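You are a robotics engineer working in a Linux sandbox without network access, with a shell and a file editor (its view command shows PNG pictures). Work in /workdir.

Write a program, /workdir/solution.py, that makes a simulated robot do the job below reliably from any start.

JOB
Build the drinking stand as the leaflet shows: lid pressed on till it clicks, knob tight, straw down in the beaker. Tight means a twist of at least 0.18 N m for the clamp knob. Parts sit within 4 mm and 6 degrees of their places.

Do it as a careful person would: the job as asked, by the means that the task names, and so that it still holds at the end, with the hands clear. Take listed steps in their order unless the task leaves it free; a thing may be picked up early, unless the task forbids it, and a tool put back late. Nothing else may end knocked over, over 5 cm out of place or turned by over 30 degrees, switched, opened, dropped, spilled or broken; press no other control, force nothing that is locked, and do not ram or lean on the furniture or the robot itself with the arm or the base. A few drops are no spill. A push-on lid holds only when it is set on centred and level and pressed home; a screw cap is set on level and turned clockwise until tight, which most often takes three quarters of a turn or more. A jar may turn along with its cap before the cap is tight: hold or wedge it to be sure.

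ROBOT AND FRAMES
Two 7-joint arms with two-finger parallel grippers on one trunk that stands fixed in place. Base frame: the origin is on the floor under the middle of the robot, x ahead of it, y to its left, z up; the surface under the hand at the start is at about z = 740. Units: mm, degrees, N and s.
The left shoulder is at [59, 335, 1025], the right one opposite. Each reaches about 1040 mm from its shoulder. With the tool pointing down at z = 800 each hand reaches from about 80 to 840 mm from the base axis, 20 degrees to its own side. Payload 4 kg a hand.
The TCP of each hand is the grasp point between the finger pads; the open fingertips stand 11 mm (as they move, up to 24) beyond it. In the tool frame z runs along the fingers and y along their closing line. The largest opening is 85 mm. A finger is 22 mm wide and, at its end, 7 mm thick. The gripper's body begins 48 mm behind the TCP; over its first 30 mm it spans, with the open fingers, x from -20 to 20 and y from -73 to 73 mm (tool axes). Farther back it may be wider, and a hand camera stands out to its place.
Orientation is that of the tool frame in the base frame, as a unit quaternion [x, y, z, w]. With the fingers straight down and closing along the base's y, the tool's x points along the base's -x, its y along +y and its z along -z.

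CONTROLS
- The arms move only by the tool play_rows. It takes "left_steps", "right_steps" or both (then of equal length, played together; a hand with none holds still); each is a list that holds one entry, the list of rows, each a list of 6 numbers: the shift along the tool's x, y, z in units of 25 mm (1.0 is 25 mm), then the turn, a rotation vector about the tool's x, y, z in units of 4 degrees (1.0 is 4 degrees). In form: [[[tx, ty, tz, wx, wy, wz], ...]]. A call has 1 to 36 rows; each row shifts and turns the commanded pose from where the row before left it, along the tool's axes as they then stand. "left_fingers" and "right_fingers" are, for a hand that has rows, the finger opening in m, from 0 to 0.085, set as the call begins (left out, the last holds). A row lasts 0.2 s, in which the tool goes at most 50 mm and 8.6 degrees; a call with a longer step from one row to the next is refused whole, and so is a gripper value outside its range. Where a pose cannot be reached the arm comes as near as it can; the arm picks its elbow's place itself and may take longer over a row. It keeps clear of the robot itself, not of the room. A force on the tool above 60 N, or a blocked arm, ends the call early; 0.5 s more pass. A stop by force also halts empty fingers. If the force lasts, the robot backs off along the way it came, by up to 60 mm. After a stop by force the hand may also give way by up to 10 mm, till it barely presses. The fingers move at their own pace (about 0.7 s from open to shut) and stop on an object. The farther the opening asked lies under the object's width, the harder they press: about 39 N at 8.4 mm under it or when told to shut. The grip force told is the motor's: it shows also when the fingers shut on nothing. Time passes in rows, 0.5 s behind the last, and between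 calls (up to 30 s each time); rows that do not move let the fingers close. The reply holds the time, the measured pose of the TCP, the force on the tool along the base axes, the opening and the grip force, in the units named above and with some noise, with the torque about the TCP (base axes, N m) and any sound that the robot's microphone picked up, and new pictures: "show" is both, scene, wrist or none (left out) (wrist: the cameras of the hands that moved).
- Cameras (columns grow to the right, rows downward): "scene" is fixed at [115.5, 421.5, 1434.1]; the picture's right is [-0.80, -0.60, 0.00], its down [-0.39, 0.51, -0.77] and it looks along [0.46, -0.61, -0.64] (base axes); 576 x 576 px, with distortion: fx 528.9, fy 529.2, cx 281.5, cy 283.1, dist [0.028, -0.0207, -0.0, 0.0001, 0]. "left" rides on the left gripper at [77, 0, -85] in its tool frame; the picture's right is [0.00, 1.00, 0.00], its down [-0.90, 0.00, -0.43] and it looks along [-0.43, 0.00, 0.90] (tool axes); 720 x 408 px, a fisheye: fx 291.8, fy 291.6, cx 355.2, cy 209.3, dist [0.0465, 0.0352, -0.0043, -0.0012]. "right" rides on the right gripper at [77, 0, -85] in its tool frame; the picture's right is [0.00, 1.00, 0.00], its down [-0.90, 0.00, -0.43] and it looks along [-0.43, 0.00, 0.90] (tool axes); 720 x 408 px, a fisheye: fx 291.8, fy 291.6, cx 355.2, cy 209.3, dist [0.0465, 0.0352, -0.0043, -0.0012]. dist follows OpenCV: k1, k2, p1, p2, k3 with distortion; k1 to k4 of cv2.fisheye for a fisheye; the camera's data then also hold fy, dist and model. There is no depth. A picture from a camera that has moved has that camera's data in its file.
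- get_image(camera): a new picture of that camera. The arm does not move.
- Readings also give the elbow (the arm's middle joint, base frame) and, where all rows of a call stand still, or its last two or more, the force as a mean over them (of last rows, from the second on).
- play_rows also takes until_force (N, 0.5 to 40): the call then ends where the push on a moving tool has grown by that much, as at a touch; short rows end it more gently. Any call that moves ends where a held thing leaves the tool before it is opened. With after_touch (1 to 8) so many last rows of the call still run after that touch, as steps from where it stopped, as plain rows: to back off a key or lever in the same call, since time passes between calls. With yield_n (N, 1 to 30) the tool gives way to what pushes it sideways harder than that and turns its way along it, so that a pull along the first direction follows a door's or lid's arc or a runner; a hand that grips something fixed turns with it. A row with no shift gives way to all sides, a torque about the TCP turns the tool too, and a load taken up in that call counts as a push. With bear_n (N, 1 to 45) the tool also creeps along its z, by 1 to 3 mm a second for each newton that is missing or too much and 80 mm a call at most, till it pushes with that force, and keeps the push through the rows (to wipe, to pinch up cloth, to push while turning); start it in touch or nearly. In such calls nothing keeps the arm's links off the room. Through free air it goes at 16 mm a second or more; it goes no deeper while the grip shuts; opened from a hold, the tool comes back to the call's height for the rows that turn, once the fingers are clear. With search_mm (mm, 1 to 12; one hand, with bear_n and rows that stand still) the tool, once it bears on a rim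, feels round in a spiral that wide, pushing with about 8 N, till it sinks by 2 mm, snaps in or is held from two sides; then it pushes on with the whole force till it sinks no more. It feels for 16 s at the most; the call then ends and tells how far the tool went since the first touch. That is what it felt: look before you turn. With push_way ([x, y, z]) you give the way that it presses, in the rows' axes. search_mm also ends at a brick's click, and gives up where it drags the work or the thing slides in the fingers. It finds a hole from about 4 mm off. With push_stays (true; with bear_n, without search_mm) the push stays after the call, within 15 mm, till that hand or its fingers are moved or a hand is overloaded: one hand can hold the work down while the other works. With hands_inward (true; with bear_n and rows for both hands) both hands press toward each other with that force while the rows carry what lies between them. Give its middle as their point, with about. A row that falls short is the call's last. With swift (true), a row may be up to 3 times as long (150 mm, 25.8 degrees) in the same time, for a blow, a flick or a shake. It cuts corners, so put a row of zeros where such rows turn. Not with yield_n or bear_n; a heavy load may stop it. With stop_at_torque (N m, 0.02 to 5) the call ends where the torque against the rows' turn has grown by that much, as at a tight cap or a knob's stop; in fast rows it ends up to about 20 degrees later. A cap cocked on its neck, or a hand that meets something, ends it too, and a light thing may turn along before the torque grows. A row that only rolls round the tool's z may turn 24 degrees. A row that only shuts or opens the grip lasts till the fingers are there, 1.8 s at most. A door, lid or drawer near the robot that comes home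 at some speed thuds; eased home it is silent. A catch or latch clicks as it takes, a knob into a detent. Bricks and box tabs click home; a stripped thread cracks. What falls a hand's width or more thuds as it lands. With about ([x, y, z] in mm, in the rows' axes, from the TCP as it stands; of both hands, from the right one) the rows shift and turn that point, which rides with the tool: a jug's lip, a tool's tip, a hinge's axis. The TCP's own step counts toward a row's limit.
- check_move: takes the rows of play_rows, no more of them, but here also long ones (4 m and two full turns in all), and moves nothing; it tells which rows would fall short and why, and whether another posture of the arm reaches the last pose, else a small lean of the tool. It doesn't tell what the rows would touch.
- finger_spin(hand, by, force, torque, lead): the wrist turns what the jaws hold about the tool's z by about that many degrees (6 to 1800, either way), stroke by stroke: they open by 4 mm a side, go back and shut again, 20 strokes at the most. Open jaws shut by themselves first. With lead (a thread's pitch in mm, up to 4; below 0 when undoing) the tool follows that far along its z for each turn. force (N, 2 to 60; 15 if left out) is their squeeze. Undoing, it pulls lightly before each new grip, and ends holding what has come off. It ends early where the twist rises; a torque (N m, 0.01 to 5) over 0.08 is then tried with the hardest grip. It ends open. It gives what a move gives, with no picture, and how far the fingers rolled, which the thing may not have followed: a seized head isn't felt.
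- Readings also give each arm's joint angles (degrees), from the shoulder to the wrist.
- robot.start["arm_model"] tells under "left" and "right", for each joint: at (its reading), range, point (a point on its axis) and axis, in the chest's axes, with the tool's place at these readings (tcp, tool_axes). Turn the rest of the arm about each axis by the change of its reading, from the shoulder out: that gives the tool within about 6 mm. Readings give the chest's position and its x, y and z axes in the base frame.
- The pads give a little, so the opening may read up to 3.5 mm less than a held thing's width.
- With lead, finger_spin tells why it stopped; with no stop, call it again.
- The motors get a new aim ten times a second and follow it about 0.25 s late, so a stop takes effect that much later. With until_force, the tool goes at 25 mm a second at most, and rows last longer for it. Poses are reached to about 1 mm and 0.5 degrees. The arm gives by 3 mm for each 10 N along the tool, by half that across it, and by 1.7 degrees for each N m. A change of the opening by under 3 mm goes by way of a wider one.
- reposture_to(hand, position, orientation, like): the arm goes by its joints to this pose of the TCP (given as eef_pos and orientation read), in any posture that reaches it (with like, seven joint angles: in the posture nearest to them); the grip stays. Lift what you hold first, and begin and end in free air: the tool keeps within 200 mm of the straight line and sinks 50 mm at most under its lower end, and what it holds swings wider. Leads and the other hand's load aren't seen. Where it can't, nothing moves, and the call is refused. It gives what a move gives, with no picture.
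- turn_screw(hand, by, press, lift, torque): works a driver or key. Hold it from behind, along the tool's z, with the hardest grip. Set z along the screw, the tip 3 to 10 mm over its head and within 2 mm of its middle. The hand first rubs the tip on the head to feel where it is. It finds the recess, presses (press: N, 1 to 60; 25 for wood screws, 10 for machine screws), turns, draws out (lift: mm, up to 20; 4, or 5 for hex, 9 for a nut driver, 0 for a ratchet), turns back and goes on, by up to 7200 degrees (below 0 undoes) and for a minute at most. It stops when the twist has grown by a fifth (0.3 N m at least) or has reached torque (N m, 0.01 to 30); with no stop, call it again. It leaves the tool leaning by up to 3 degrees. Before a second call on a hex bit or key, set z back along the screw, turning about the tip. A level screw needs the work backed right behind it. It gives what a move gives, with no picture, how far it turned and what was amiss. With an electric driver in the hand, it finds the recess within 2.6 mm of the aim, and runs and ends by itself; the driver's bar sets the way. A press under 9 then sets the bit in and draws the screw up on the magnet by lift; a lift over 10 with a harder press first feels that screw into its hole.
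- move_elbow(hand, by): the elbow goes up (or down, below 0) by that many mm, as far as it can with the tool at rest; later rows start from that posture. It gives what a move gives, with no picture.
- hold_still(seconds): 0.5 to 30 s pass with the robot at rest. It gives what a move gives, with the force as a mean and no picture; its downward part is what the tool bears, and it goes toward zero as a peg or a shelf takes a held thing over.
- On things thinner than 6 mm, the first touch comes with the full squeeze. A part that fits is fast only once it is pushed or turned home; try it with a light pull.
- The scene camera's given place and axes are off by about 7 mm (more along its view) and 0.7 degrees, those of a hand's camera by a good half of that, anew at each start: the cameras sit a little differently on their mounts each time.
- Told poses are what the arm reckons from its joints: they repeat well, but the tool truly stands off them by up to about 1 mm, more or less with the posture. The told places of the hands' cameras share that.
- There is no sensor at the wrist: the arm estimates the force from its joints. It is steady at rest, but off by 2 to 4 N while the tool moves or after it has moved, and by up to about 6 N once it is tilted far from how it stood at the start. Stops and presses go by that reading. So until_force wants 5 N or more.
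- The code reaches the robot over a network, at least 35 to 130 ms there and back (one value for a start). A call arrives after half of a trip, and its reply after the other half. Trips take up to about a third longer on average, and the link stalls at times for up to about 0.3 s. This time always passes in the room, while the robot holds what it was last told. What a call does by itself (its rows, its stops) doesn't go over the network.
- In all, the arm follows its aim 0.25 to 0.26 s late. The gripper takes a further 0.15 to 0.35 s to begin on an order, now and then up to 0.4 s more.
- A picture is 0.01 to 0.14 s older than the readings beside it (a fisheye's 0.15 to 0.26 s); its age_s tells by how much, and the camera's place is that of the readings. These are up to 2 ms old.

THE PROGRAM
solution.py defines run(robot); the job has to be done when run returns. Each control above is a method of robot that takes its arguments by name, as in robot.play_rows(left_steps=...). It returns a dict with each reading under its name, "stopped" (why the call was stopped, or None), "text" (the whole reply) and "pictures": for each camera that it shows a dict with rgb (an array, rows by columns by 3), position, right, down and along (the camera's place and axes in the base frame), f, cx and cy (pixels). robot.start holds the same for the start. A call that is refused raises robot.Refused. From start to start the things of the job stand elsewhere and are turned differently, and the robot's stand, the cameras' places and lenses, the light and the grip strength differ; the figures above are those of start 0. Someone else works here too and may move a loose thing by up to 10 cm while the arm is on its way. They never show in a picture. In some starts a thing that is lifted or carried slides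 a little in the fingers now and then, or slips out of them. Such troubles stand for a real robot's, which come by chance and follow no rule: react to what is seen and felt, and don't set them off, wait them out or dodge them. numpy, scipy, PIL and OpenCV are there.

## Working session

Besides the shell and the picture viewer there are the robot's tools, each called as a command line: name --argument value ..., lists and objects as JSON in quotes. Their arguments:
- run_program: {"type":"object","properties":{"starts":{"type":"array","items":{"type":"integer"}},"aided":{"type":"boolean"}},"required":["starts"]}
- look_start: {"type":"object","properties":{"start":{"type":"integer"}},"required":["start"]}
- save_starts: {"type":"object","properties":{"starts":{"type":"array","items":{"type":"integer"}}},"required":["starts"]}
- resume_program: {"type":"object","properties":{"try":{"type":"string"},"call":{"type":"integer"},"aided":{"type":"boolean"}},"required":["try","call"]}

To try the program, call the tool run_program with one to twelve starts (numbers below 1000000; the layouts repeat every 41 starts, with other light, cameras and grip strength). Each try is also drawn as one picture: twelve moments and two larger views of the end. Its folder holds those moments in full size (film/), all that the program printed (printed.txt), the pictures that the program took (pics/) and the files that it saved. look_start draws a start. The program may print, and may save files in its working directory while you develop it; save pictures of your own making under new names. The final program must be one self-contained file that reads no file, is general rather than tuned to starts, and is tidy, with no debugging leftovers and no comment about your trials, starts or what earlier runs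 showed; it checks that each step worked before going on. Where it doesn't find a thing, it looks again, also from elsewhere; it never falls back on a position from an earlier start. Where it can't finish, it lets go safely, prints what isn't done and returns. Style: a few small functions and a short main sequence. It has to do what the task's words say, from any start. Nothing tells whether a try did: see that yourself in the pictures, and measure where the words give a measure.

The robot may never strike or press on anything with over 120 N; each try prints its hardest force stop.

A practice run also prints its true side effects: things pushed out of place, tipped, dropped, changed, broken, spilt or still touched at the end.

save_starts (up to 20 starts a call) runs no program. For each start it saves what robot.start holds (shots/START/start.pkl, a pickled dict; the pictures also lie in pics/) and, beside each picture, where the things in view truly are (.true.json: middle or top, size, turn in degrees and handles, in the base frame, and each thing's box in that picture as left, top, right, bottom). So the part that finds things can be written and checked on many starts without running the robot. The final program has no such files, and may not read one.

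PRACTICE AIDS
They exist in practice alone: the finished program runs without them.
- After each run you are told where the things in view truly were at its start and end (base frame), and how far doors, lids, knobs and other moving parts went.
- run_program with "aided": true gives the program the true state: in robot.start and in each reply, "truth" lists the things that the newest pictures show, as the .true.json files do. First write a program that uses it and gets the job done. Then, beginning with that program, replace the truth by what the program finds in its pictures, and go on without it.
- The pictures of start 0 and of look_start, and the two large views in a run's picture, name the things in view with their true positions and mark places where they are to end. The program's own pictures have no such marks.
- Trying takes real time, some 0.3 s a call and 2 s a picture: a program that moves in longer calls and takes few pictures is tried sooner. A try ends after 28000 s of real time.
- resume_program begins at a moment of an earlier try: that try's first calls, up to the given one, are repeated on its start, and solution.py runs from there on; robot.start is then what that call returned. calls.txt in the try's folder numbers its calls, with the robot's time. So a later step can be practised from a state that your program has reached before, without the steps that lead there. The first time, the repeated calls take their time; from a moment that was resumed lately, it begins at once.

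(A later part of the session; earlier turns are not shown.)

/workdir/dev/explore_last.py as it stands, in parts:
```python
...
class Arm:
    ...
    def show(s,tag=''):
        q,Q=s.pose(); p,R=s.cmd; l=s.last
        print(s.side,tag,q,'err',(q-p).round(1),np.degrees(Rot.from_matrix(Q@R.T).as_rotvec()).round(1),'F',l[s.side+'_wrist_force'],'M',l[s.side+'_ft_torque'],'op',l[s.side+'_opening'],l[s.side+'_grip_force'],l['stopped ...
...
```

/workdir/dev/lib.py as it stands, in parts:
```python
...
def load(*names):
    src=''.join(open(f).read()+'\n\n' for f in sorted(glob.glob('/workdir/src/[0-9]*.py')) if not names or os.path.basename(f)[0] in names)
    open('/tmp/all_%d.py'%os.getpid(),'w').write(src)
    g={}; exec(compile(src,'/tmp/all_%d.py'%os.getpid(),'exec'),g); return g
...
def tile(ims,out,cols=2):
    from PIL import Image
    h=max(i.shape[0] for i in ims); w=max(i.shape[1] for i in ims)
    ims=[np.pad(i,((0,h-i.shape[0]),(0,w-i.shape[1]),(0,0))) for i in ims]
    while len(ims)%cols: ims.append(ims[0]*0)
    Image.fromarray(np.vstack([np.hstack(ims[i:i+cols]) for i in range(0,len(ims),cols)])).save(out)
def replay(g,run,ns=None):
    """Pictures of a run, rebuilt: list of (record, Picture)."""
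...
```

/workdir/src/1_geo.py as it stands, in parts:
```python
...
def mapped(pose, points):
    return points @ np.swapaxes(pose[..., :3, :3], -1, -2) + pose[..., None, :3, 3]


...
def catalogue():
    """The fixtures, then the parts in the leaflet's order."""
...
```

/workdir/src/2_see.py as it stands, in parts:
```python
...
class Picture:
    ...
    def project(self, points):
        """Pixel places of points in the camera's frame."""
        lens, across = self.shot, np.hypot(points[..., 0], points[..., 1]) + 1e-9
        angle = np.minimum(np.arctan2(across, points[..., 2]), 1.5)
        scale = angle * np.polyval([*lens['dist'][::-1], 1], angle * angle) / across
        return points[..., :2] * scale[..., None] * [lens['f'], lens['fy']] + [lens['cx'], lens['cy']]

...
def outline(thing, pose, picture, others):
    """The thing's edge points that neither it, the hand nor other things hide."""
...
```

```bash
cd /workdir && grep -v "  at \|find\|mount\|reposture" runs/017_start3/log.txt | cut -c1-170 | head -64
```

```text
[57] PLAN post right cost 3 onto base take [ 518.6 -320.4  892.1  -68.     0.     0. ] put [510.1 -90.3 900.1 -90.   -0.   -0. ]
[63]   see post  0.96/0.68 n163  ERR [ 1.5 -1.5 -0.2] yaw 0.1 
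[63]   see block  1.42/0.77 1.42/0.77 n185  ERR [ 0.7 -0.9 -0.3] yaw 0.1 
[67]   see post  1.09/0.68 n163  ERR [ 1.7 -2.3 -0.6] yaw 0.5 
[67]   see block  1.44/0.75 1.40/0.71 n150  ERR [ 0.9 -1.3 -0.4] yaw 0.2 
[74]   see post held 1.16/0.67 1.16/0.68 0.79/0.27 0.78/0.28 0.79/0.28 n134  ERR [ 0.4 -2.5 -1.2] yaw 0.6 tilt1 slid 0.9
[74]   see base  1.16/0.68 0.71/0.23 n253  ERR [ 0.4 -1.1 -0.6] yaw -0.1 
[76] play_rows right [510.3 -91.8 900.4] op 15.8 F [2.3, -0.1, 2.1] stopped in row 4 (right hand): the force on the to ["stopped in row 4 (right hand): the force on the t
[76] lower post -0.1
[80]   see base  1.16/0.72 0.65/0.27 n311  ERR [ 0.  -1.  -0.7] yaw -0.0 
[80] seated post True 1.10/0.68 n163  ERR [-0.  -1.4 -0.3] yaw -0.1 rel [ 0.5 -0.  -0.1  0.   0.  -0. ]
[81] PLAN ring right cost 45 onto post take [375.6  18.  770.1  53.  -30.    0. ] put [ 509.9 -129.8  813.6 -270.1  -30.    -0. ]
[85]   see ring  1.42/0.72 1.42/0.71 n336  ERR [ 0.5  0.  -0.5] yaw 0.1 
[89]   see ring  1.15/0.48 1.15/0.48 n315  ERR [ 0.7 -0.1 -0.5] yaw 0.2 
[103]   see ring held 1.08/0.47 1.11/0.48 1.13/0.49 1.13/0.47 1.25/0.58 n212  ERR [-0.1  0.1 -0. ] yaw 0.3 slid 1.8
[105] play_rows right [376.2  19.2 770.7] op 11.9 F [1.0, 0.1, 2.8] stopped in row 5 (right hand): the force on the to ["stopped in row 5 (right hand): the force on the t
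[105] lower ring 1.4
[107] PRINT Trying again: the base is not where it was.
[136] PLAN ring right cost 48 onto post take [376.1  18.7 770.   52.7 -30.    0. ] put [ 510.  -129.3  814.  -269.9  -30.     0. ]
[141]   see ring  1.41/0.70 1.41/0.70 n337  ERR [ 0.8 -0.1 -0.5] yaw -0.4 
[145]   see ring  1.17/0.50 1.17/0.50 n314  ERR [ 1.  -0.3 -0.4] yaw -0.4 
[153]   see ring held 1.09/0.46 1.12/0.48 0.96/0.33 n211  ERR [ 0.4 -0.1 -0.2] yaw 0.2 slid 0.4
[153]   see post  0.93/0.67 n69  ERR [ 0.2 -0.7 -0.1] yaw -0.4 
[153]   see base  0.85/0.54 0.39/0.16 0.60/0.08 0.45/0.14 0.77/0.48 n101  ERR [ 0.4 -1.2 -0.4] yaw -0.1 
[155] play_rows right [ 509.5 -129.   813.8] op 11.9 F [2.9, -0.1, 2.7] stopped in row 14 (right hand): the force on the t ["stopped in row 14 (right hand): the force on 
[155] lower ring 0.5
[159]   see base  1.04/0.55 0.38/0.08 n224  ERR [ 0.4 -0.9 -0.7] yaw 0.3 
[159] seated ring True 1.25/0.54 n316  ERR [ 0.6 -1.9  0.7] yaw -0.5 tilt3 rel [ 1.  -0.1 -0.4  0.   0.2 -0.8]
[160] PLAN spacer right cost 13 onto post take [ 468.    52.   822.1 -109.5   40.    -0. ] put [509.9 -96.1 881.2 -90.   39.9   0. ]
[164]   see spacer  1.24/0.55 1.22/0.54 1.07/0.45 1.06/0.45 n214  ERR [-0.1 -1.  -0.1] yaw -1.1 
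[168]   see spacer  1.08/0.56 0.83/0.32 0.52/0.15 0.62/0.19 n256  ERR [-0.  -1.5 -0.2] yaw 0.5 
[180]   see spacer held 1.14/0.60 1.13/0.59 0.79/0.23 1.33/0.65 1.32/0.67 n199  ERR [-0.2 -1.5 -0.5] yaw -0.6 slid 0.9
[182] play_rows right [467.8  52.2 821.8] op 24.8 F [0.9, 0.8, 2.4] stopped in row 5 (right hand): the force on the to ["stopped in row 5 (right hand): the force on the t
[182] lower spacer -0.3
[184] PRINT Trying again: the base is not where it was.
[189] check left hand would fall short: row 2 (row 2: joint 1, 7 at its end (1 is at the shoulder); short by 31.0 mm and 10.0 degrees; another posture of the arm reaches 
[189] PRINT Trying again: no free way for the left arm.
[216] PLAN spacer right cost 15 onto post take [ 467.9   54.4  822.1 -108.4   40.     0. ] put [509.4 -95.9 881.5 -90.4  39.9   0. ]
[220]   see spacer  1.27/0.57 1.26/0.57 0.91/0.29 1.07/0.45 n214  ERR [ 0.7 -0.6 -0. ] yaw -1.4 
[224]   see spacer  1.13/0.61 0.82/0.29 0.56/0.15 0.64/0.18 n256  ERR [ 0.  -1.  -0.1] yaw -0.2 
[236]   see spacer held 1.14/0.59 1.13/0.60 0.78/0.23 1.29/0.61 1.30/0.64 n200  ERR [ 0.5 -0.7 -0.1] yaw 0.9 slid 0.5
[238] play_rows right [468.4  54.7 821.6] op 24.5 F [1.7, 0.7, 3.2] stopped in row 5 (right hand): the force on the to ["stopped in row 5 (right hand): the force on the t
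[238] lower spacer -0.3
[240] PRINT Trying again: the base is not where it was.
[273] check left hand would fall short: row 2 (row 2: joint 1, 7 at its end (1 is at the shoulder); short by 55.0 mm and 12.0 degrees; another posture of the arm reaches 
[273] PRINT Trying again: no free way for the left arm.
[274] check left hand would fall short: row 2 (row 2: joint 1, 7 at its end (1 is at the shoulder); short by 15.0 mm and 4.0 degrees; another posture of the arm reaches t
[274] PRINT Trying again: no free way for the left arm.
[329] PLAN spacer right cost 18 onto post take [ 469.    62.2  829.2 -111.3   -0.     0. ] put [509.6 -89.9 888.6 -90.5  -0.1   0.1]
[333]   see spacer  1.32/0.59 1.32/0.59 0.95/0.28 1.20/0.55 n192  ERR [ 0.1 -1.4 -0.1] yaw 3.2 
[337]   see spacer  1.17/0.51 1.06/0.38 0.82/0.25 1.21/0.58 n176  ERR [ 0.5 -1.1 -0.2] yaw 0.4 
[344]   see spacer held 1.10/0.53 1.25/0.68 0.83/0.24 0.83/0.25 n119  ERR [ 0.3 -3.5 -2.6] yaw 0.7 slid 4.8
[344]   see post  1.33/0.76 n94  ERR [-0.  -1.2 -0.3] yaw -0.1 
[344]   see base  1.11/0.67 0.75/0.30 n263  ERR [-0.1 -1.4 -0.5] yaw -0.0 
[347]   see spacer held 1.23/0.67 1.23/0.67 0.83/0.22 n119  ERR [ 0.2 -3.4 -3.4] yaw 0.3 tilt1 slid 0.2
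[347]   see post  1.24/0.74 n96  ERR [-0.  -1.2 -0.3] yaw 0.0 
[347]   see base  1.07/0.68 0.70/0.29 n265  ERR [-0.1 -1.1 -0.6] yaw -0.1 
[349] play_rows right [509.6 -88.5 889.8] op 24.5 F [0.0, -2.7, 1.5] stopped in row 13 (right hand): the force on the t ["stopped in row 13 (right hand): the force on the
[349] lower spacer -1.9
[353]   see base  1.07/0.67 0.68/0.28 n288  ERR [-0.4 -1.4 -0.7] yaw -0.1 
[353] seated spacer True 1.21/0.68 n135  ERR [ 0.  -2.9 -1.1] yaw 0.3 rel [ 1.6  0.4 -0.3  0.2  0.   0.4]
[354] PLAN beaker right cost 9 onto ring take [330.1 141.8 841.7 -88.5   0.    0.1] put [ 508.4 -170.6  852.4 -120.9    0.1   -0.1]
[358]   see beaker  1.13/0.56 1.11/0.56 n244  ERR [-0.3 -0.9 -0.2] 
[362]   see beaker  1.26/0.66 1.02/0.37 n244  ERR [-0.1 -1.  -0.2] 
```

```bash
cd /workdir && grep "  at " runs/017_start3/log.txt | awk 'NR%3==0' | cut -c1-130 | sed 's/  */ /g; s/\. / /g' | head -32
```

```text
[15] at left [ 620 280 1059 185 -0 0.] J [-11 41 -38 52 24 94 -24.] tw 28
[29] at right [ 620 -280 1060 -185 0 -0.] J [-11 40 -38 52 23 93 -24.] tw -28
[41] at right [ 363 -159 830 -20 0 0.] J [-17 52 -75 121 61 61 69.] tw 89
[55] at left [330 144 920 20 0 -0.] J [-117 -16 -140 118 -13 51 144.] tw -85
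[73] at right [510 -90 938 -90 0 0.] J [ -5 49 -66 82 45 78 28.] tw 35
[88] at right [376 18 770 53 -30 -0.] J [ 2 69 -70 130 120 58 89.] tw 142
[112] at left [ 455 304 1066 16 0 0.] J [-146 -16 -136 88 -11 81 176.] tw -131
[126] at right [ 455 -304 1065 -16 0 -1.] J [ -44 46 -101 88 46 100 112.] tw 131
[140] at right [356 -6 827 53 -30 0.] J [ -3 59 -77 134 109 55 90.] tw 140
[158] at right [ 509 -162 870 -271 -30 0.] J [-13 37 -22 103 -26 43 -76.] tw -127
[174] at right [ 509 -97 1018 -90 40 -0.] J [-22 30 -39 93 155 -56 -89.] tw 54
[196] at left [ 462 118 1069 103 -0 -0.] J [-117 -31 -114 77 -28 90 77.] tw -23
[210] at right [ 462 -118 1070 -103 -0 0.] J [ 73 43 93 80 137 -100 -91.] tw 24
[223] at right [ 468 53 822 -110 40 0.] J [ 73 62 70 119 69 -77 -60.] tw -1
[247] at left [ 526 415 1069 30 0 -0.] J [-172 -26 -144 73 -15 86 176.] tw -136
[261] at right [ 525 -415 1069 -30 0 0.] J [ 28 34 70 75 149 -92 8.] tw 136
[277] at left [ 468 406 1069 26 -0 0.] J [-172 -16 -150 85 -8 81 175.] tw -136
[291] at right [ 467 -407 1068 -26 -0 -0.] J [ 35 22 66 87 160 -84 6.] tw 136
[305] at left [ 496 346 1068 37 0 0.] J [-152 -23 -130 80 -18 85 164.] tw -118
[319] at right [ 496 -347 1067 -37 0 -0.] J [ 42 28 72 83 153 -88 -9.] tw 118
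[332] at right [ 469 63 893 -111 -0 0.] J [ 76 62 79 74 121 -88 -117.] tw 2
[346] at right [ 510 -88 1030 -90 -1 0.] J [ 65 46 81 72 136 -96 -84.] tw 38
[361] at right [330 140 841 -88 0 -0.] J [ 95 62 74 84 120 -79 -106.] tw 5
[380] at right [ 590 93 844 -139 10 -0.] J [ 64 66 68 62 116 -75 -145.] tw -17
[394] at right [ 508 -173 914 -121 9 -0.] J [ 59 42 72 101 128 -69 -92.] tw 11
[412] at right [ 360 -161 768 21 0 0.] J [ 48 36 26 127 142 -25 30.] tw 128
[429] at right [ 510 -122 965 -90 0 0.] J [ 62 42 68 85 141 -79 -82.] tw 38
[444] at right [ 383 -593 772 -176 0 0.] J [ 1 56 66 114 116 -58 -79.] tw 5
[463] at right [ 509 -96 1019 -98 2 -0.] J [ 61 38 64 76 145 -86 -98.] tw 31
[479] at right [ 509 -171 1142 -120 10 0.] J [ 57 26 72 71 146 -95 -112.] tw 22
```

```bash
cd /workdir && cat > dev/show.py <<'E'
import sys; sys.path.insert(0,'/workdir/dev')
from lib import *
g=load('1','2'); globals().update(g)
# show.py run n1,n2 [scale] [crop x0,y0,x1,y1] [cols]
run=sys.argv[1]; ns=[int(x) for x in sys.argv[2].split(',')]; sc=int(sys.argv[3]) if len(sys.argv)>3 else 1
crop=[int(x) for x in sys.argv[4].split(',')] if len(sys.argv)>4 and sys.argv[4]!='-' else None
C=catalogue(); ims=[]
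for r,p in replay(g,run,ns):
    T=r.get('after') or {n:v[0] for n,v in r['things'].items()}
    if r['held'] and 'after' not in r: T[r['held']]=r['pose']@r['hold']
    for n,t in C.items(): t.pose=T[n]
    K=[t for t in C.values() if t.pose is not None]
    im=p.shot['rgb'].copy(); im=(255*(im/255.)**.7).astype(np.uint8); im=cv2.resize(im,None,fx=sc,fy=sc,interpolation=cv2.INTER_CUBIC)
    cs,_=cv2.findContours(cv2.resize(p.free.astype(np.uint8),None,fx=sc,fy=sc),cv2.RETR_LIST,cv2.CHAIN_APPROX_NONE); cv2.drawContours(im,cs,-1,(0,90,255),1)
    for th in K:
        e=outline(th,th.pose,p,[o for o in K if o is not th])
        for q in p.project(mapped(inv(p.pose)@th.pose,e[:,:3])):
            u,v=np.round((q+.5)*sc-.5).astype(int); im[v:v+1+(sc>1),u:u+1+(sc>1)]=(255,0,255)
    if crop: im=im[crop[1]*sc:crop[3]*sc,crop[0]*sc:crop[2]*sc].copy()
    cv2.putText(im,str(r['n']),(4,14),0,.5,(255,255,0),1); ims.append(im)
tile(ims,'/tmp/m.png',int(sys.argv[5]) if len(sys.argv)>5 else 2)
E
grep -v "  at \|find\|mount\|reposture" runs/017_start3/log.txt | cut -c1-125 | tail -n +65 | grep -v "see base\|play_rows"; grep "  at " runs/017_start3/log.txt | sed -n '17,19p' | cut -c1-60; python3 dev/show.py 017_start3 96,175,344,420 2 180,60,530,400
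```

```text
[369]   see beaker held 1.29/0.69 1.32/0.72 1.31/0.71 n168  ERR [ 0.6 -1.  -0.3] slid 1.2
[369]   see ring  1.38/0.67 n206  ERR [-0.1 -1.7 -1.4] yaw -0.2 tilt1 
[371] lower beaker 1.3
[375] seated beaker True 1.30/0.68 n221  ERR [-0.3 -0.8 -1.1] rel [ 0.7 -0.1 -0.2  0.1  0.2  0. ]
[376] check left hand would fall short: row 7, 8, 9 (row 7: the arm would meet the other arm; short by 123.0 mm and 5.0 degre
[377] PLAN lid right cost 23 onto beaker take [ 598.    99.9  780.4 -138.8   10.     0. ] put [ 507.8 -173.3  896.5 -120.2   
[381]   see lid  1.36/0.73 1.36/0.72 n184  ERR [-0.4 -1.   0.1] 
[385]   see lid  1.16/0.59 0.79/0.19 1.15/0.59 n161  ERR [-0.2 -1.   0.3] 
[392]   see lid held 0.88/0.41 1.05/0.56 0.83/0.38 0.78/0.28 n135  ERR [-0.1 -0.8  1.8] slid 2.8
[392]   see beaker  1.19/0.69 n68  ERR [-0.6 -0.6 -1.2] 
[395]   see lid held 1.04/0.56 1.05/0.57 0.77/0.25 n135  ERR [ 0.8 -0.6  1.4] tilt1 slid 0.4
[395]   see beaker  1.18/0.78 n79  ERR [-0.1 -0.4 -1.3] 
[397] lower lid 4.9
[404] seated lid True 1.22/0.57 n185  ERR [ 0.1 -1.3 -1.7] rel [ 1.2 -0.7  0.1 -0.  -0.  -0. ]
[405] PLAN guide right cost 18 onto post take [ 360.2 -160.4  767.6   21.2    0.    -0. ] put [ 509.3 -124.3  926.4  -89.9   
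[409]   see guide  1.41/0.72 1.41/0.72 n258  ERR [ 0.8 -0.1 -0.2] yaw 0.0 
[413]   see guide  1.38/0.70 1.38/0.69 n249  ERR [ 0.6 -0.2 -0.2] yaw 0.0 
[420]   see guide held 1.23/0.61 1.23/0.61 0.80/0.32 1.22/0.60 1.01/0.39 n170  ERR [ 0.1 -0.4 -0.9] yaw 0.2 tilt1 slid 1.1
[420]   see post  0.54/0.58 n54  ERR [ 0.3 -0.5 -0.9] yaw -0.3 
[422] lower guide 14.3
[425]   see guide held 1.20/0.60 1.21/0.60 0.96/0.35 1.21/0.60 n166  ERR [ 0.7 -0.7  0.1] yaw -0.3 tilt1 slid 0.3
[425]   see post  0.58/0.59 n51  ERR [ 0.2 -0.7 -1. ] yaw -0.1 
[427] lower guide 16.1
[430]   see guide held 1.23/0.62 1.22/0.62 1.20/0.59 1.04/0.41 n166  ERR [-0.1 -1.2  0.2] yaw -0.3 tilt1 slid 0.1
[430]   see post  0.69/0.65 n55  ERR [ 0.3 -1.4 -1. ] yaw 0.1 
[432] lower guide 1.4
[436] seated guide True 1.24/0.55 n245  ERR [ 0.4 -0.2 -0.8] yaw -0.1 tilt3 rel [ 0.6  0.6 -0.1  0.1  0.3 -0. ]
[437] PLAN knob right cost 1 onto post take [ 383.9 -591.7  772.5 -176.    -0.    -0. ] put [ 510.3  -91.2  947.  -120.1    0
[441]   see knob  1.22/0.55 1.21/0.54 n72  ERR [-0.2 -0.6  0.4] 
[445]   see knob  1.08/0.47 1.09/0.47 n78  ERR [ 0.  -0.7  0.4] 
[452]   see knob held 0.92/0.31 1.11/0.50 1.00/0.40 1.00/0.40 n49  ERR [-1.9 -2.6 -2.3] slid 4.6
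[452]   see post  0.90/0.66 n72  ERR [-0.5 -1.7 -1.1] yaw 0.0 
[455]   see knob held 1.11/0.50 1.11/0.49 1.02/0.42 1.01/0.41 0.86/0.26 n51  ERR [-0.9 -2.7 -2.6] tilt2 slid 0.2
[455]   see post  0.91/0.61 n48  ERR [-0.6 -1.7 -1.1] yaw 0.1 
[457] lower knob 4.6
[458] finger_spin right [508.6 -92.2 953.9] op 49.3 F [-0.4, 0.6, 1.3]  ['fingers rolled: 770.0', 'strokes: 5']
[459] finger_spin right [508.3 -95.4 953.6] op 50.4 F [1.3, -0.2, 1.4]  ['fingers rolled: 720.0', 'strokes: 5']
[460] finger_spin right [508.7 -94.  953.9] op 49.7 F [-0.1, 1.0, 1.7] the twist at the wrist rose to the torque asked fo ['f
[464] seated knob True 1.19/0.53 n69  ERR [-0.4 -1.5 -1.2] rel [ 0.6 -0.3 -0.1  0.1  0.6  0. ]
[465] PLAN straw right cost 2 onto guide take [ 542.  -387.5  961.3 -157.2   10.6   -1.6] put [ 509.4 -171.1  971.5 -120.1   
[469]   see straw  1.27/0.71 n111  ERR [-2.1 -1.  -0.8] tilt2 
[469]   see block  1.53/0.93 1.53/0.93 n194  ERR [ 0.3 -0.9 -0.2] yaw 0.2 
[473]   see straw  1.38/0.74 n117  ERR [-2.7 -1.4 -0.9] tilt2 
[473]   see block  1.37/0.70 1.37/0.70 n197  ERR [-0.1 -1.1 -0.3] yaw 0.2 
[480]   see straw held 1.21/0.69 1.23/0.72 1.18/0.68 n87  ERR [-1.8 -3.7 -0.2] tilt1 slid 0.6
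[480]   see guide  1.23/0.65 n184  ERR [-0.3 -1.3 -1.9] yaw -0.2 
[482] lower straw 1.7
[486] seated straw True 0.93/0.46 n61  ERR [ 0.  -0.5 -2.7] tilt2 rel [ 0.8 -0.1 -0.6  0.4  0.1 -0. ]
[84]   at right [356.  -9. 827.  53. -30.  -0.] J [ -3.  60.
[88]   at right [376.  18. 770.  53. -30.  -0.] J [  2.  69.
[96]   at right [ 510. -130.  967. -270.  -30.    0.] J [-17
```

```bash
cd /workdir; ls; ls runs | tail -5; wc -l src/* dev/*; cat src/1_geo.py src/2_see.py
```

```text
build.sh
dev
pics
runs
shots
solution.py
src
start0
tab.py
014_start8
014_start9
015_start3
016_start3
017_start3
  225 src/1_geo.py
  197 src/2_see.py
  155 src/3_move.py
  165 src/4_bench.py
   86 src/5_plan.py
  166 src/6_act.py
   45 dev/base0.py
   75 dev/explore_last.py
  114 dev/geo0.py
   49 dev/lib.py
   19 dev/m1.py
   25 dev/m2.py
   17 dev/m3.py
   13 dev/mont.py
   21 dev/show.py
   66 dev/wrap.py
    1 dev/x1.npy
    3 dev/x1_0.001.npy
    1 dev/x1_2.npy
 1443 total
"""Builds the drinking stand with two arms and their hand cameras.

Each part is a small solid model. It is found by its colour, measured by fitting its edges to the pictures,
and moved with a grasp and a path that are checked against the other things. Units: mm, degrees, N.
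"""
from collections import namedtuple
from itertools import combinations, product

import cv2
import numpy as np
from numpy.linalg import inv, norm
from scipy.spatial.transform import Rotation

TABLE = 740.0
AREA = np.array([[230.0, -720.0], [860.0, 520.0]])
DOWN = np.diag([-1.0, 1.0, -1.0, 1.0])
random = np.random.default_rng(0)

# Ranges of log(red / green), log(yellow / blue) and log brightness, each relative to the table top.
COLOURS = {
    'teal': [(-3, -.3), (-1.3, -.17), (-2.5, .1)], 'green': [(-1.2, -.17), (-.1, .7), (-2.8, .1)],
    'orange': [(.25, 2), (.3, 3), (-2.5, .2)], 'blue': [(-3, -.3), (-3, -.6), (-2.5, -.4)],
    'wood': [(.035, .24), (.09, .5), (-1.1, .3)], 'white': [(-.17, 0), (-.3, -.1), (-.4, 1)],
    'paper': [(-.13, 0), (-.24, -.08), (-.5, .4)], 'slate': [(-.22, 0), (-.45, -.14), (-2.5, -.35)],
    'black': [(-.2, .14), (-.4, .2), (-4, -.6)], 'steel': [(-.12, .13), (-.25, .25), (-.8, -.17)]}


class Trouble(Exception):
    """A step did not go as planned."""


# ---------------------------------------------------------------- poses and shapes

def rigid(shift, rotation):
    pose = np.tile(np.eye(4), (*np.shape(shift)[:-1], 1, 1))
    pose[..., :3, :3], pose[..., :3, 3] = rotation.as_matrix().reshape(pose[..., :3, :3].shape), shift
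    return pose


def frame(x=0, y=0, z=0, yaw=0, pitch=0, roll=0):
    """A pose as a 4x4 matrix, or a stack of them where the arguments are arrays."""
    v = np.stack(np.broadcast_arrays(x, y, z, yaw, pitch, roll), -1).astype(float)
    return rigid(v[..., :3], Rotation.from_euler('ZYX', v[..., 3:].reshape(-1, 3), degrees=True))


def nudged(pose, step):
    """The pose shifted by step[:3] and turned about its origin by step[3:], both in the outer axes."""
    step = np.asarray(step, float)
    turned = rigid(step[..., :3], Rotation.from_rotvec(step[..., 3:].reshape(-1, 3), degrees=True)) @ pose
    turned[..., :3, 3] = pose[..., :3, 3] + step[..., :3]
    return turned


def gap(start, end):
    """The step that nudges one pose into another."""
    turn = Rotation.from_matrix(end[:3, :3] @ start[:3, :3].T).as_rotvec(degrees=True)
    return np.r_[end[:3, 3] - start[:3, 3], turn]


def mapped(pose, points):
    return points @ np.swapaxes(pose[..., :3, :3], -1, -2) + pose[..., None, :3, 3]


def heading(pose):
    return np.degrees(np.arctan2(pose[..., 1, 0], pose[..., 0, 0]))


# A box (half sizes a, b) or a cone (radii a, b) on the x axis; one without a colour is a hole.
Solid = namedtuple('Solid', 'round x a b low high colour')


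def box(x, a, b, low, high, colour=None):
    return Solid(False, x, a, b, low, high, colour)


def cone(x, a, b, low, high, colour=None):
    return Solid(True, x, a, b, low, high, colour)


def outside(a, b):
    return np.hypot(np.maximum(a, 0), np.maximum(b, 0)) + np.minimum(np.maximum(a, b), 0)


def distance(solids, points):
    """Signed distance from points to a shape."""
    result = np.full(points.shape[:-1], np.inf)
    for s in solids:
        x, y, z = points[..., 0] - s.x, points[..., 1], points[..., 2]
        if s.round:
            side = np.hypot(x, y) - np.interp(z, [s.low, s.high], [s.a, s.b])
        else:
            side = outside(abs(x) - s.a, abs(y) - s.b)
        ends = np.maximum(s.low - z, z - s.high)
        result = np.minimum(result, outside(side, ends)) if s.colour else np.maximum(result, -outside(side, ends - .6))
    return result


def line(start, end, most=40):
    """Points along a line, each followed by the line's direction."""
    start, run = np.array(start, float), np.subtract(end, start)
    count = int(np.clip(norm(run) / 2.5, 2, most))
    return np.c_[start + run * (np.arange(count)[:, None] + .5) / count, np.tile(run / norm(run), (count, 1))]


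def rims(s):
    """The edges of a solid."""
    if s.round:
        t = np.linspace(0, 2 * np.pi, int(np.clip(2.5 * s.b, 12, 72)), endpoint=False)
        return [np.c_[s.x + r * np.cos(t), r * np.sin(t), 0 * t + z, -np.sin(t), np.cos(t), 0 * t]
                for r, z in ((s.a, s.low), (s.b, s.high))]
    corners = [(s.x - s.a, -s.b), (s.x + s.a, -s.b), (s.x + s.a, s.b), (s.x - s.a, s.b)]
    return [line((*corners[i], z0), (*corners[j], z1)) for i in range(4)
            for j, z0, z1 in ((i - 1, s.low, s.low), (i - 1, s.high, s.high), (i, s.low, s.high))]


def flanks(s, eye):
    """The two lines where a cone's side turns away from the eye."""
    radius = s.a + (s.b - s.a) * (eye[2] - s.low) / (s.high - s.low)
    spread = np.arccos(np.clip(radius / np.hypot(eye[0] - s.x, eye[1]), -1, 1))
    return [line((s.x + s.a * np.cos(t), s.a * np.sin(t), s.low), (s.x + s.b * np.cos(t), s.b * np.sin(t), s.high))
            for t in np.arctan2(eye[1], eye[0] - s.x) + np.array([-spread, spread])]


class Thing:
    """A part or fixture: its shape, how it is gripped, where it belongs and where it is now.

    turns: how many ways it fits, turned about its z (0: round). grips: (x, z, width) of places to hold it.
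    rests: the pitches at which it can rest on the table. seat: its (x, z) on the base.
    entry: how far above the seat its way in begins. onto: what it is set on.
    """

    def __init__(self, name, solids, turns=1, rests=(0,), grips=(), seat=(0, 0), entry=0, onto=None):
        self.name, self.solids, self.turns, self.grips, self.entry, self.onto = name, solids, turns, grips, entry, onto
        self.seat = frame(seat[0], 0, seat[1])
        self.pose, self.carrier, self.doubted = None, None, True
        self.bulk = [s._replace(low=-140) if s.colour == 'paper' else s for s in solids]
        edges = np.vstack([e for s in solids for e in rims(s)])
        self.creases = edges[abs(abs(self.filled(edges) - .5) - .28) < .19]
        low, high = edges[:, :3].min(0), edges[:, :3].max(0)
        self.middle, self.radius = (low + high) / 2, norm(high - low) / 2
        spread = 4 + self.radius / 30
        near = random.choice(self.creases[:, :3], 20000) + random.uniform(-1.3, 1.3, (20000, 3)) * np.minimum(spread, high - low)
        skins = [cloud[(abs(distance(solids, cloud) + 1.3) < .9) & (cloud[:, 2] > 3)][:200]
                 for cloud in (near, random.uniform(low, high, (20000, 3)))]
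        self.skin = random.permutation(np.vstack(skins))
        self.halo = near[distance(solids, near) > 1.1 * spread][:200]
        self.rests = [frame(pitch=pitch) @ frame(*-self.middle) for pitch in rests]
        self.rests = [frame(z=-mapped(rest, edges[:, :3])[:, 2].min()) @ rest for rest in self.rests]

    def filled(self, edges):
        """The share of a small circle around each edge point that lies in the material."""
        u = np.cross(edges[:, 3:], [.3, .5, .81])
        u /= norm(u, axis=1)[:, None]
        t = np.arange(16)[:, None, None] * np.pi / 8 + .1
        circle = edges[:, :3] + .25 * (np.cos(t) * u + np.sin(t) * np.cross(edges[:, 3:], u))
        return (distance(self.solids, circle) < 0).mean(0)

    def edges(self, eye):
        sides = np.vstack([np.zeros((0, 6))] + [e for s in self.solids if s.round and s.colour for e in flanks(s, eye)])
        return np.vstack([self.creases, sides[abs(self.filled(sides) - .4) < .3]])

    def colours(self, points):
        """The colour of the solid nearest to each point."""
        solids = [s for s in self.solids if s.colour]
        nearest = np.argmin([distance([s], points) for s in solids], 0)
        return np.array([list(COLOURS).index(s.colour) for s in solids])[nearest]

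    def turned_like(self, pose, like):
        """Of the poses in which the thing looks the same, the one nearest to another pose."""
        between = inv(pose) @ like
        turn = np.degrees(np.arctan2(between[1, 0] - between[0, 1], between[0, 0] + between[1, 1]))
        return pose @ frame(yaw=np.round(turn * self.turns / 360) * 360 / self.turns if self.turns else turn)

    def apart(self, pose, other):
        """How far the thing's surface moves at most between two poses."""
        return norm(mapped(self.turned_like(pose, other), self.skin) - mapped(other, self.skin), axis=1).max()


def catalogue():
    """The fixtures, then the parts in the leaflet's order."""
    square_hole = box(0, 8.8, 8.8, 0, 16)
    return {thing.name: thing for thing in [
        Thing('leaflet', [box(0, 148, 210, 3, 6, 'paper')], rests=[-63]),
        Thing('block', [box(0, 65, 35, 0, 30, 'wood')], 2),
        Thing('base', [box(50, 85, 60, 0, 9.5, 'slate'), box(0, 14, 14, 9.5, 38, 'slate'),
                       cone(78, 33, 33, 9.5, 12, 'wood'), box(0, 9, 9, 13, 38)]),
        Thing('post', [box(0, 8, 8, 0, 162, 'steel'), box(0, 14, 14, 25, 31, 'steel'), cone(0, 3, 3, 162, 173, 'steel')],
              4, [92], [(0, 138, 16), (0, 100, 16)], (0, 13), 25, 'base'),
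        Thing('ring', [box(0, 14.3, 14.3, 0, 16, 'teal'), box(30, 16, 6, 0, 16, 'teal'),
                       cone(78, 34.5, 34.5, 0, 16, 'teal'), cone(78, 29.5, 29.5, 0, 16), square_hole],
              1, [0], [(22, 9, 12), (26, 9, 12), (29, 9, 12), (33, 9, 12)], (0, 44), 142, 'post'),
        Thing('spacer', [box(0, 12.5, 12.5, 0, 100, 'black'), box(0, 8.8, 8.8, 0, 100)],
              4, [0, 90], [(0, 75, 25)], (0, 60), 126, 'post'),
        Thing('beaker', [cone(0, 25, 29, 0, 112, 'green'), cone(0, 23, 27, 4, 112)],
              0, [0, 88], [(0, 92, 57)], (78, 12), 48, 'ring'),
        Thing('lid', [cone(0, 26.5, 26.5, 0, 7, 'white'), cone(0, 32, 32, 7, 10, 'white'),
                      cone(0, 10.7, 10.7, 10, 24.5, 'white'), cone(0, 4.2, 4.2, 0, 22), cone(0, 4.2, 6.5, 22, 24.5)],
              0, [0], [(0, 19.5, 22)], (78, 117), 8, 'beaker'),
        Thing('guide', [box(0, 14.3, 14.3, 0, 16, 'orange'), box(42, 28, 6, 1, 15, 'orange'),
                        cone(78, 10.8, 10.8, 0, 16, 'orange'), cone(78, 4.5, 4.5, 0, 13.5),
                        cone(78, 4.5, 6.8, 13.5, 16), square_hole],
              1, [0], [(33, 9, 12), (42, 9, 12)], (0, 160), 26, 'post'),
        Thing('knob', [cone(0, 13, 13, 0, 11, 'black'), cone(0, 16.7, 16.7, 11, 25, 'black')],
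              0, [0, 90], [(0, 24, 34)], (0, 176), 10, 'post'),
        Thing('straw', [cone(0, 3.7, 3.7, 0, 185, 'steel'), cone(0, 5.5, 5.5, 185, 225, 'blue')],
              0, [90], [(0, 208, 11)], (78, 16), 160, 'guide')]}


def fingertips(opening):
    """How far the fingertips stand beyond the TCP."""
    return np.sqrt(57.15 ** 2 - (opening / 2 - 5.2) ** 2) - 32.4


def hand_balls(opening, count=7):
    """The gripper, camera and wrist as balls (x, y, z, radius) in the tool frame."""
    y, z = opening / 2, fingertips(opening)
    rods = [((x, y + 4, z - 4, 4), (x, y + 4, z - 36, 4)) for x in (-7, 0, 7)]
    rods += [((x, y + 7.5, z - 30, 7), (x, 12.7, -62, 7)) for x in (-12, 0, 12)]
    rods += [((x, y + 25, z - 36, 9), (x, 60, -72, 10)) for x in (-8, 8)]
    rods += [((x, y + 16, z - 36, 9), (x, 36, -68, 12)) for x in (-9, 9)]
    rods += [((0, y + 12, z - 22, 9), (0, y + 22, z - 36, 9)), ((0, 0, -68, 20), (0, 45, -72, 20)),
             ((56, 0, -153, 22), (56, 30, -153, 22))]
    rods += [tuple(np.multiply(rod, [1, -1, 1, 1])) for rod in rods]
    rods += [((0, 0, -98, 38), (0, 0, -310, 50)), ((-40, 0, -102, 22), (80, 0, -100, 22))]
    return np.vstack([np.linspace(a, b, count) for a, b in rods])
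# ---------------------------------------------------------------- seeing

class Picture:
    """One picture of a hand camera, with a map for each colour and a mask of what the hand leaves in view."""

    def __init__(self, shot, hand):
        self.shot, self.hand = shot, hand
        axes = np.transpose([shot['right'], shot['down'], shot['along']])
        self.told = rigid(shot['position'], Rotation.from_matrix(axes))
        rgb = shot['rgb'].astype(np.float32) + 4
        self.tones = cv2.GaussianBlur(16 * np.sqrt(rgb), (0, 0), .6)
        self.free = self.unmasked()
        logs = np.log(cv2.GaussianBlur(rgb, (0, 0), .8))
        if hand.table_colour is None:
            u, v, free = self.pixels(mapped(inv(self.pose), random.uniform([330, -550, TABLE], [700, 400, TABLE], (3000, 3))))
            hand.table_colour = np.median(logs[v[free], u[free]], 0)
        shades = (logs - hand.table_colour) @ np.float32([[1, .5, 1 / 3], [-1, .5, 1 / 3], [0, -1, 1 / 3]])
        shades = np.ascontiguousarray(np.moveaxis(shades, -1, 0))
        self.maps = np.array([np.min([np.clip(.5 + np.minimum(s - low, high - s) / soft, 0, 1) for s, (low, high), soft
                                      in zip(shades, ranges, (.05, .06, .15))], 0) for ranges in COLOURS.values()])

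    @property
    def pose(self):
        return self.told @ self.hand.mount

    def project(self, points):
        """Pixel places of points in the camera's frame."""
        lens, across = self.shot, np.hypot(points[..., 0], points[..., 1]) + 1e-9
        angle = np.minimum(np.arctan2(across, points[..., 2]), 1.5)
        scale = angle * np.polyval([*lens['dist'][::-1], 1], angle * angle) / across
        return points[..., :2] * scale[..., None] * [lens['f'], lens['fy']] + [lens['cx'], lens['cy']]

    def pixels(self, points):
        u, v = np.moveaxis(np.clip(self.project(points) + .5, 0, np.array(self.free.shape[::-1]) - 1).astype(int), -1, 0)
        return u, v, self.free[v, u]

    def unmasked(self):
        mask = np.zeros(self.tones.shape[:2], np.uint8)
        cv2.circle(mask, (mask.shape[1] // 2, mask.shape[0] // 2), mask.shape[1] // 2 - 12, 1, -1)
        mask[:3] = mask[-25:] = 0
        balls = hand_balls(self.hand.opening, 16)
        balls = balls[balls[:, 2] > -76]
        centres = mapped(inv(self.pose) @ self.hand.pose, balls[:, :3])
        for place, size in zip(self.project(centres), (balls[:, 3] + 2) / norm(centres, axis=1) * self.shot['f']):
            cv2.circle(mask, place.astype(int).tolist(), int(size) + 1, 0, -1)
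        return mask > 0

    def nearest_edges(self, places, normals, window):
        """How far along its normal the best edge lies from each place, and how sharp that edge is."""
        steps = np.arange(-window - 1, window + 1.01, .25)
        grid = places[:, None] + steps[:, None] * normals[:, None]
        profile = sum(cv2.remap(self.tones, (grid + side * normals[:, None, ::-1] * [1, -1]).astype(np.float32),
                                None, cv2.INTER_LINEAR) for side in (-1, 0, 1))
        slope = norm(profile[:, 6:] - profile[:, :-6], axis=-1) / 4.5
        before, here, after, steps = slope[:, :-2], slope[:, 1:-1], slope[:, 2:], steps[4:-4]
        merit = ((here >= after) & (here > before)) * np.minimum(here, 15) * np.exp(-(steps / window) ** 2)
        best = np.arange(len(places)), merit.argmax(1)
        shift = (before - after)[best] / np.minimum((before - 2 * here + after)[best], -1e-6) / 8
        return steps[best[1]] + np.clip(shift, -.2, .2), here[best] * (merit[best] > 0)


def hidden(points, eye, solids, first):
    """Which points have the shape between them and the eye, from a first distance on."""
    shares = np.geomspace(first / norm(eye - points, axis=1), .9, 50, axis=1)[..., None]
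    return (distance(solids, points[:, None] + (eye - points)[:, None] * shares) < 0).any(1)


def covered(points, picture, others):
    """Which points in the base frame other things hide from the camera."""
    result, eye = np.zeros(len(points), bool), picture.pose[:3, 3]
    for other in others:
        sights, middle = points - eye, mapped(other.pose, other.middle)[0] - eye
        near = norm(np.cross(sights, middle), axis=1) < other.radius * norm(sights, axis=1)
        if near.any():
            result[near] |= hidden(mapped(inv(other.pose), points[near]), mapped(inv(other.pose), eye)[0], other.solids, 4)
    return result


def evidence(thing, poses, pictures, count, others=()):
    """For each pose: how much the thing's colours show on it rather than around it."""
    points = np.vstack([thing.skin[:count], thing.halo[:count]])
    colours, agree, seen = thing.colours(points), 0, 0
    for picture in pictures:
        u, v, free = picture.pixels(mapped(inv(picture.pose) @ poses, points))
        if others:
            free = free & ~covered(mapped(poses, points), picture, others)
        agree, seen = agree + picture.maps[colours, v, u] * free, seen + free
    on, around = [(agree / (seen + .5))[..., part].mean(-1) / ((seen / (seen + .5))[..., part].mean(-1) + .06)
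                  for part in (slice(count), slice(count, None))]
    return on - .7 * around


def overlap(thing, poses, others):
    """For each pose: the share of the thing that would lie inside other things."""
    inside = np.zeros((*poses.shape[:-2], 30), bool)
    for other in others:
        inside |= distance(other.bulk, mapped(inv(other.pose) @ poses, thing.skin[:30])) < 0
    return inside.mean(-1)


def search(thing, pictures, others, anchor, local, span, count):
    """The few different poses with the best colour evidence, within a span of shifts and turns about an anchor."""
    def place(steps):
        return anchor @ nudged(np.eye(4), steps) @ local

    def merit(steps):
        return evidence(thing, place(steps), pictures, 70) - overlap(thing, place(steps), others)
    steps = random.uniform(-1, 1, (count, 6)) * span
    steps = steps[np.argsort(-evidence(thing, place(steps), pictures, 10))[:count // 15]]
    steps = steps[np.argsort(-merit(steps))[:64]]
    stride = np.minimum(np.repeat([1, 80 / thing.radius], 3) * max(1, thing.radius / 60), np.divide(span, 15))
    for scale in (9, 7, 5, 3, 2, 1.5):
        tries = steps[:, None] + random.normal(size=(len(steps), 12, 6)) * stride * scale * (np.arange(12) > 0)[:, None]
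        tries = np.clip(tries, np.multiply(span, -1.2), np.multiply(span, 1.2))
        score = merit(tries)
        best = np.argsort(-score.max(1))[:len(steps) * 3 // 4]
        steps = tries[best, score.argmax(1)[best]]
    poses = place(steps)
    marks = mapped(poses, thing.middle + np.diag([thing.turns == 1, 0, 1]) * thing.radius).reshape(len(poses), -1)
    return [pose for i, pose in enumerate(poses) if (norm(marks[:i] - marks[i], axis=1) > thing.radius / 4).all()][:3]


def outline(thing, pose, picture, others):
    """The thing's edge points that neither it, the hand nor other things hide."""
    eye = (inv(pose) @ picture.pose)[:3, 3]
    edges = thing.edges(eye)
    edges = edges[picture.pixels(mapped(inv(picture.pose) @ pose, edges[:, :3]))[2]]
    edges = edges[~hidden(edges[:, :3], eye, thing.solids, .8)]
    return edges[~covered(mapped(pose, edges[:, :3]), picture, others)]


def misfits(edges, pose, pivot, picture, window):
    """Edge offsets in pixels, their weights, and how they change with a nudge of the thing and of the camera."""
    view = inv(picture.pose) @ pose
    points = mapped(view, edges[:, :3])
    places = picture.project(points)
    rates = np.stack([picture.project(points + axis / 100) - places for axis in np.eye(3)], -1) * 100
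    tangents = np.einsum('nij,nj->ni', rates, edges[:, 3:] @ view[:3, :3].T)
    normals = tangents[:, ::-1] * [1, -1] / (norm(tangents, axis=1)[:, None] + 1e-9)
    offsets, sharpness = picture.nearest_edges(places, normals, window)
    pull, axes = np.einsum('ni,nij->nj', normals, rates), inv(picture.pose) @ pivot
    moments = np.radians(np.cross(points - axes[:3, 3], pull))
    slopes = np.c_[pull @ axes[:3, :3], moments @ axes[:3, :3], -pull, -np.radians(np.cross(points, pull))]
    return offsets, np.clip((sharpness - 2.5) / 10, 0, 1), slopes


Fit = namedtuple('Fit', 'pose score support seen drift')


def refine(thing, pose, pictures, others, sigma, anchor=None):
    """Fits the thing's edges to the pictures; sigma tells how far it may shift and turn about the anchor frame.

    The fit's drift is how the result would change with a nudge of the camera.
    """
    anchor = frame(*mapped(pose, thing.middle)[0]) if anchor is None else anchor
    sights = [(picture, outline(thing, pose, picture, others)) for picture in pictures]
    sights = [(picture, edges) for picture, edges in sights if len(edges) > 10]
    if not sights:
        return Fit(pose, 0, 0, 0, None)
    local, step, prior = inv(anchor) @ pose, np.zeros(6), np.diag(np.power(sigma, -2.0))
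    for window in (6, 4, 3, 2, 2):
        pivot = anchor @ frame(*step[:3])
        offsets, weights, slopes = map(np.concatenate, zip(*[
            misfits(edges, pose, pivot, picture, window) for picture, edges in sights]))
        change = np.zeros(6)
        for _ in range(6):
            left = offsets - slopes[:, :6] @ change
            trusted = slopes[:, :6] * (weights / (1 + (4 * left / window) ** 2))[:, None]
            normal = trusted.T @ slopes[:, :6] + prior
            change = np.linalg.solve(normal, trusted.T @ offsets - prior @ step)
        step += change
        pose = anchor @ nudged(np.eye(4), step) @ local
    support = (np.minimum(3 * weights, 1) * np.exp(-left ** 2)).sum() / (len(left) + 10)
    score = support + evidence(thing, pose, pictures, 200, others)
    return Fit(pose, score, support, len(left), -np.linalg.solve(normal, trusted.T @ slopes[:, 6:]))


def calibrate(hand, pictures, things, others):
    """Sets the camera's place on its mount so that each thing shows at the same spot in all the pictures."""
    errors, drifts = [], []
    for thing in things:
        rest = [other for other in others if other is not thing]
        anchor = frame(*mapped(thing.pose, thing.middle)[0, :2], TABLE)
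        fits = [refine(thing, search(thing, [picture], [], anchor, thing.rests[0], [25, 25, 0, 0, 0, 180], 2000)[0],
                       [picture], rest, [10, 10, .01, .01, .01, 10]) for picture in pictures]
        fits = [fit for fit in fits if fit.score > 1 and fit.seen > 70]
        for a, b in combinations(fits, 2):
            errors.append((mapped(a.pose, thing.middle) - mapped(b.pose, thing.middle))[0, :2] / np.sqrt(len(fits)))
            drifts.append((a.drift - b.drift)[:2] / np.sqrt(len(fits)))
    if len(errors) < 3:
        raise Trouble(f'the {hand.side} camera sees too little')
    errors, drifts, step = np.concatenate(errors), np.vstack(drifts), np.zeros(6)
    prior = np.diag(np.array([3, 3, 5, .5, .5, .5]) ** -2.0)
    for scale in (30, 10, 5, 3, 2, 1.5, 1.5):
        trusted = drifts.T / (1 + ((errors + drifts @ step) / scale) ** 2)
        step = -np.linalg.solve(trusted @ drifts + prior, trusted @ errors + prior @ gap(np.eye(4), hand.mount))
    hand.mount = hand.mount @ nudged(np.eye(4), step)
```

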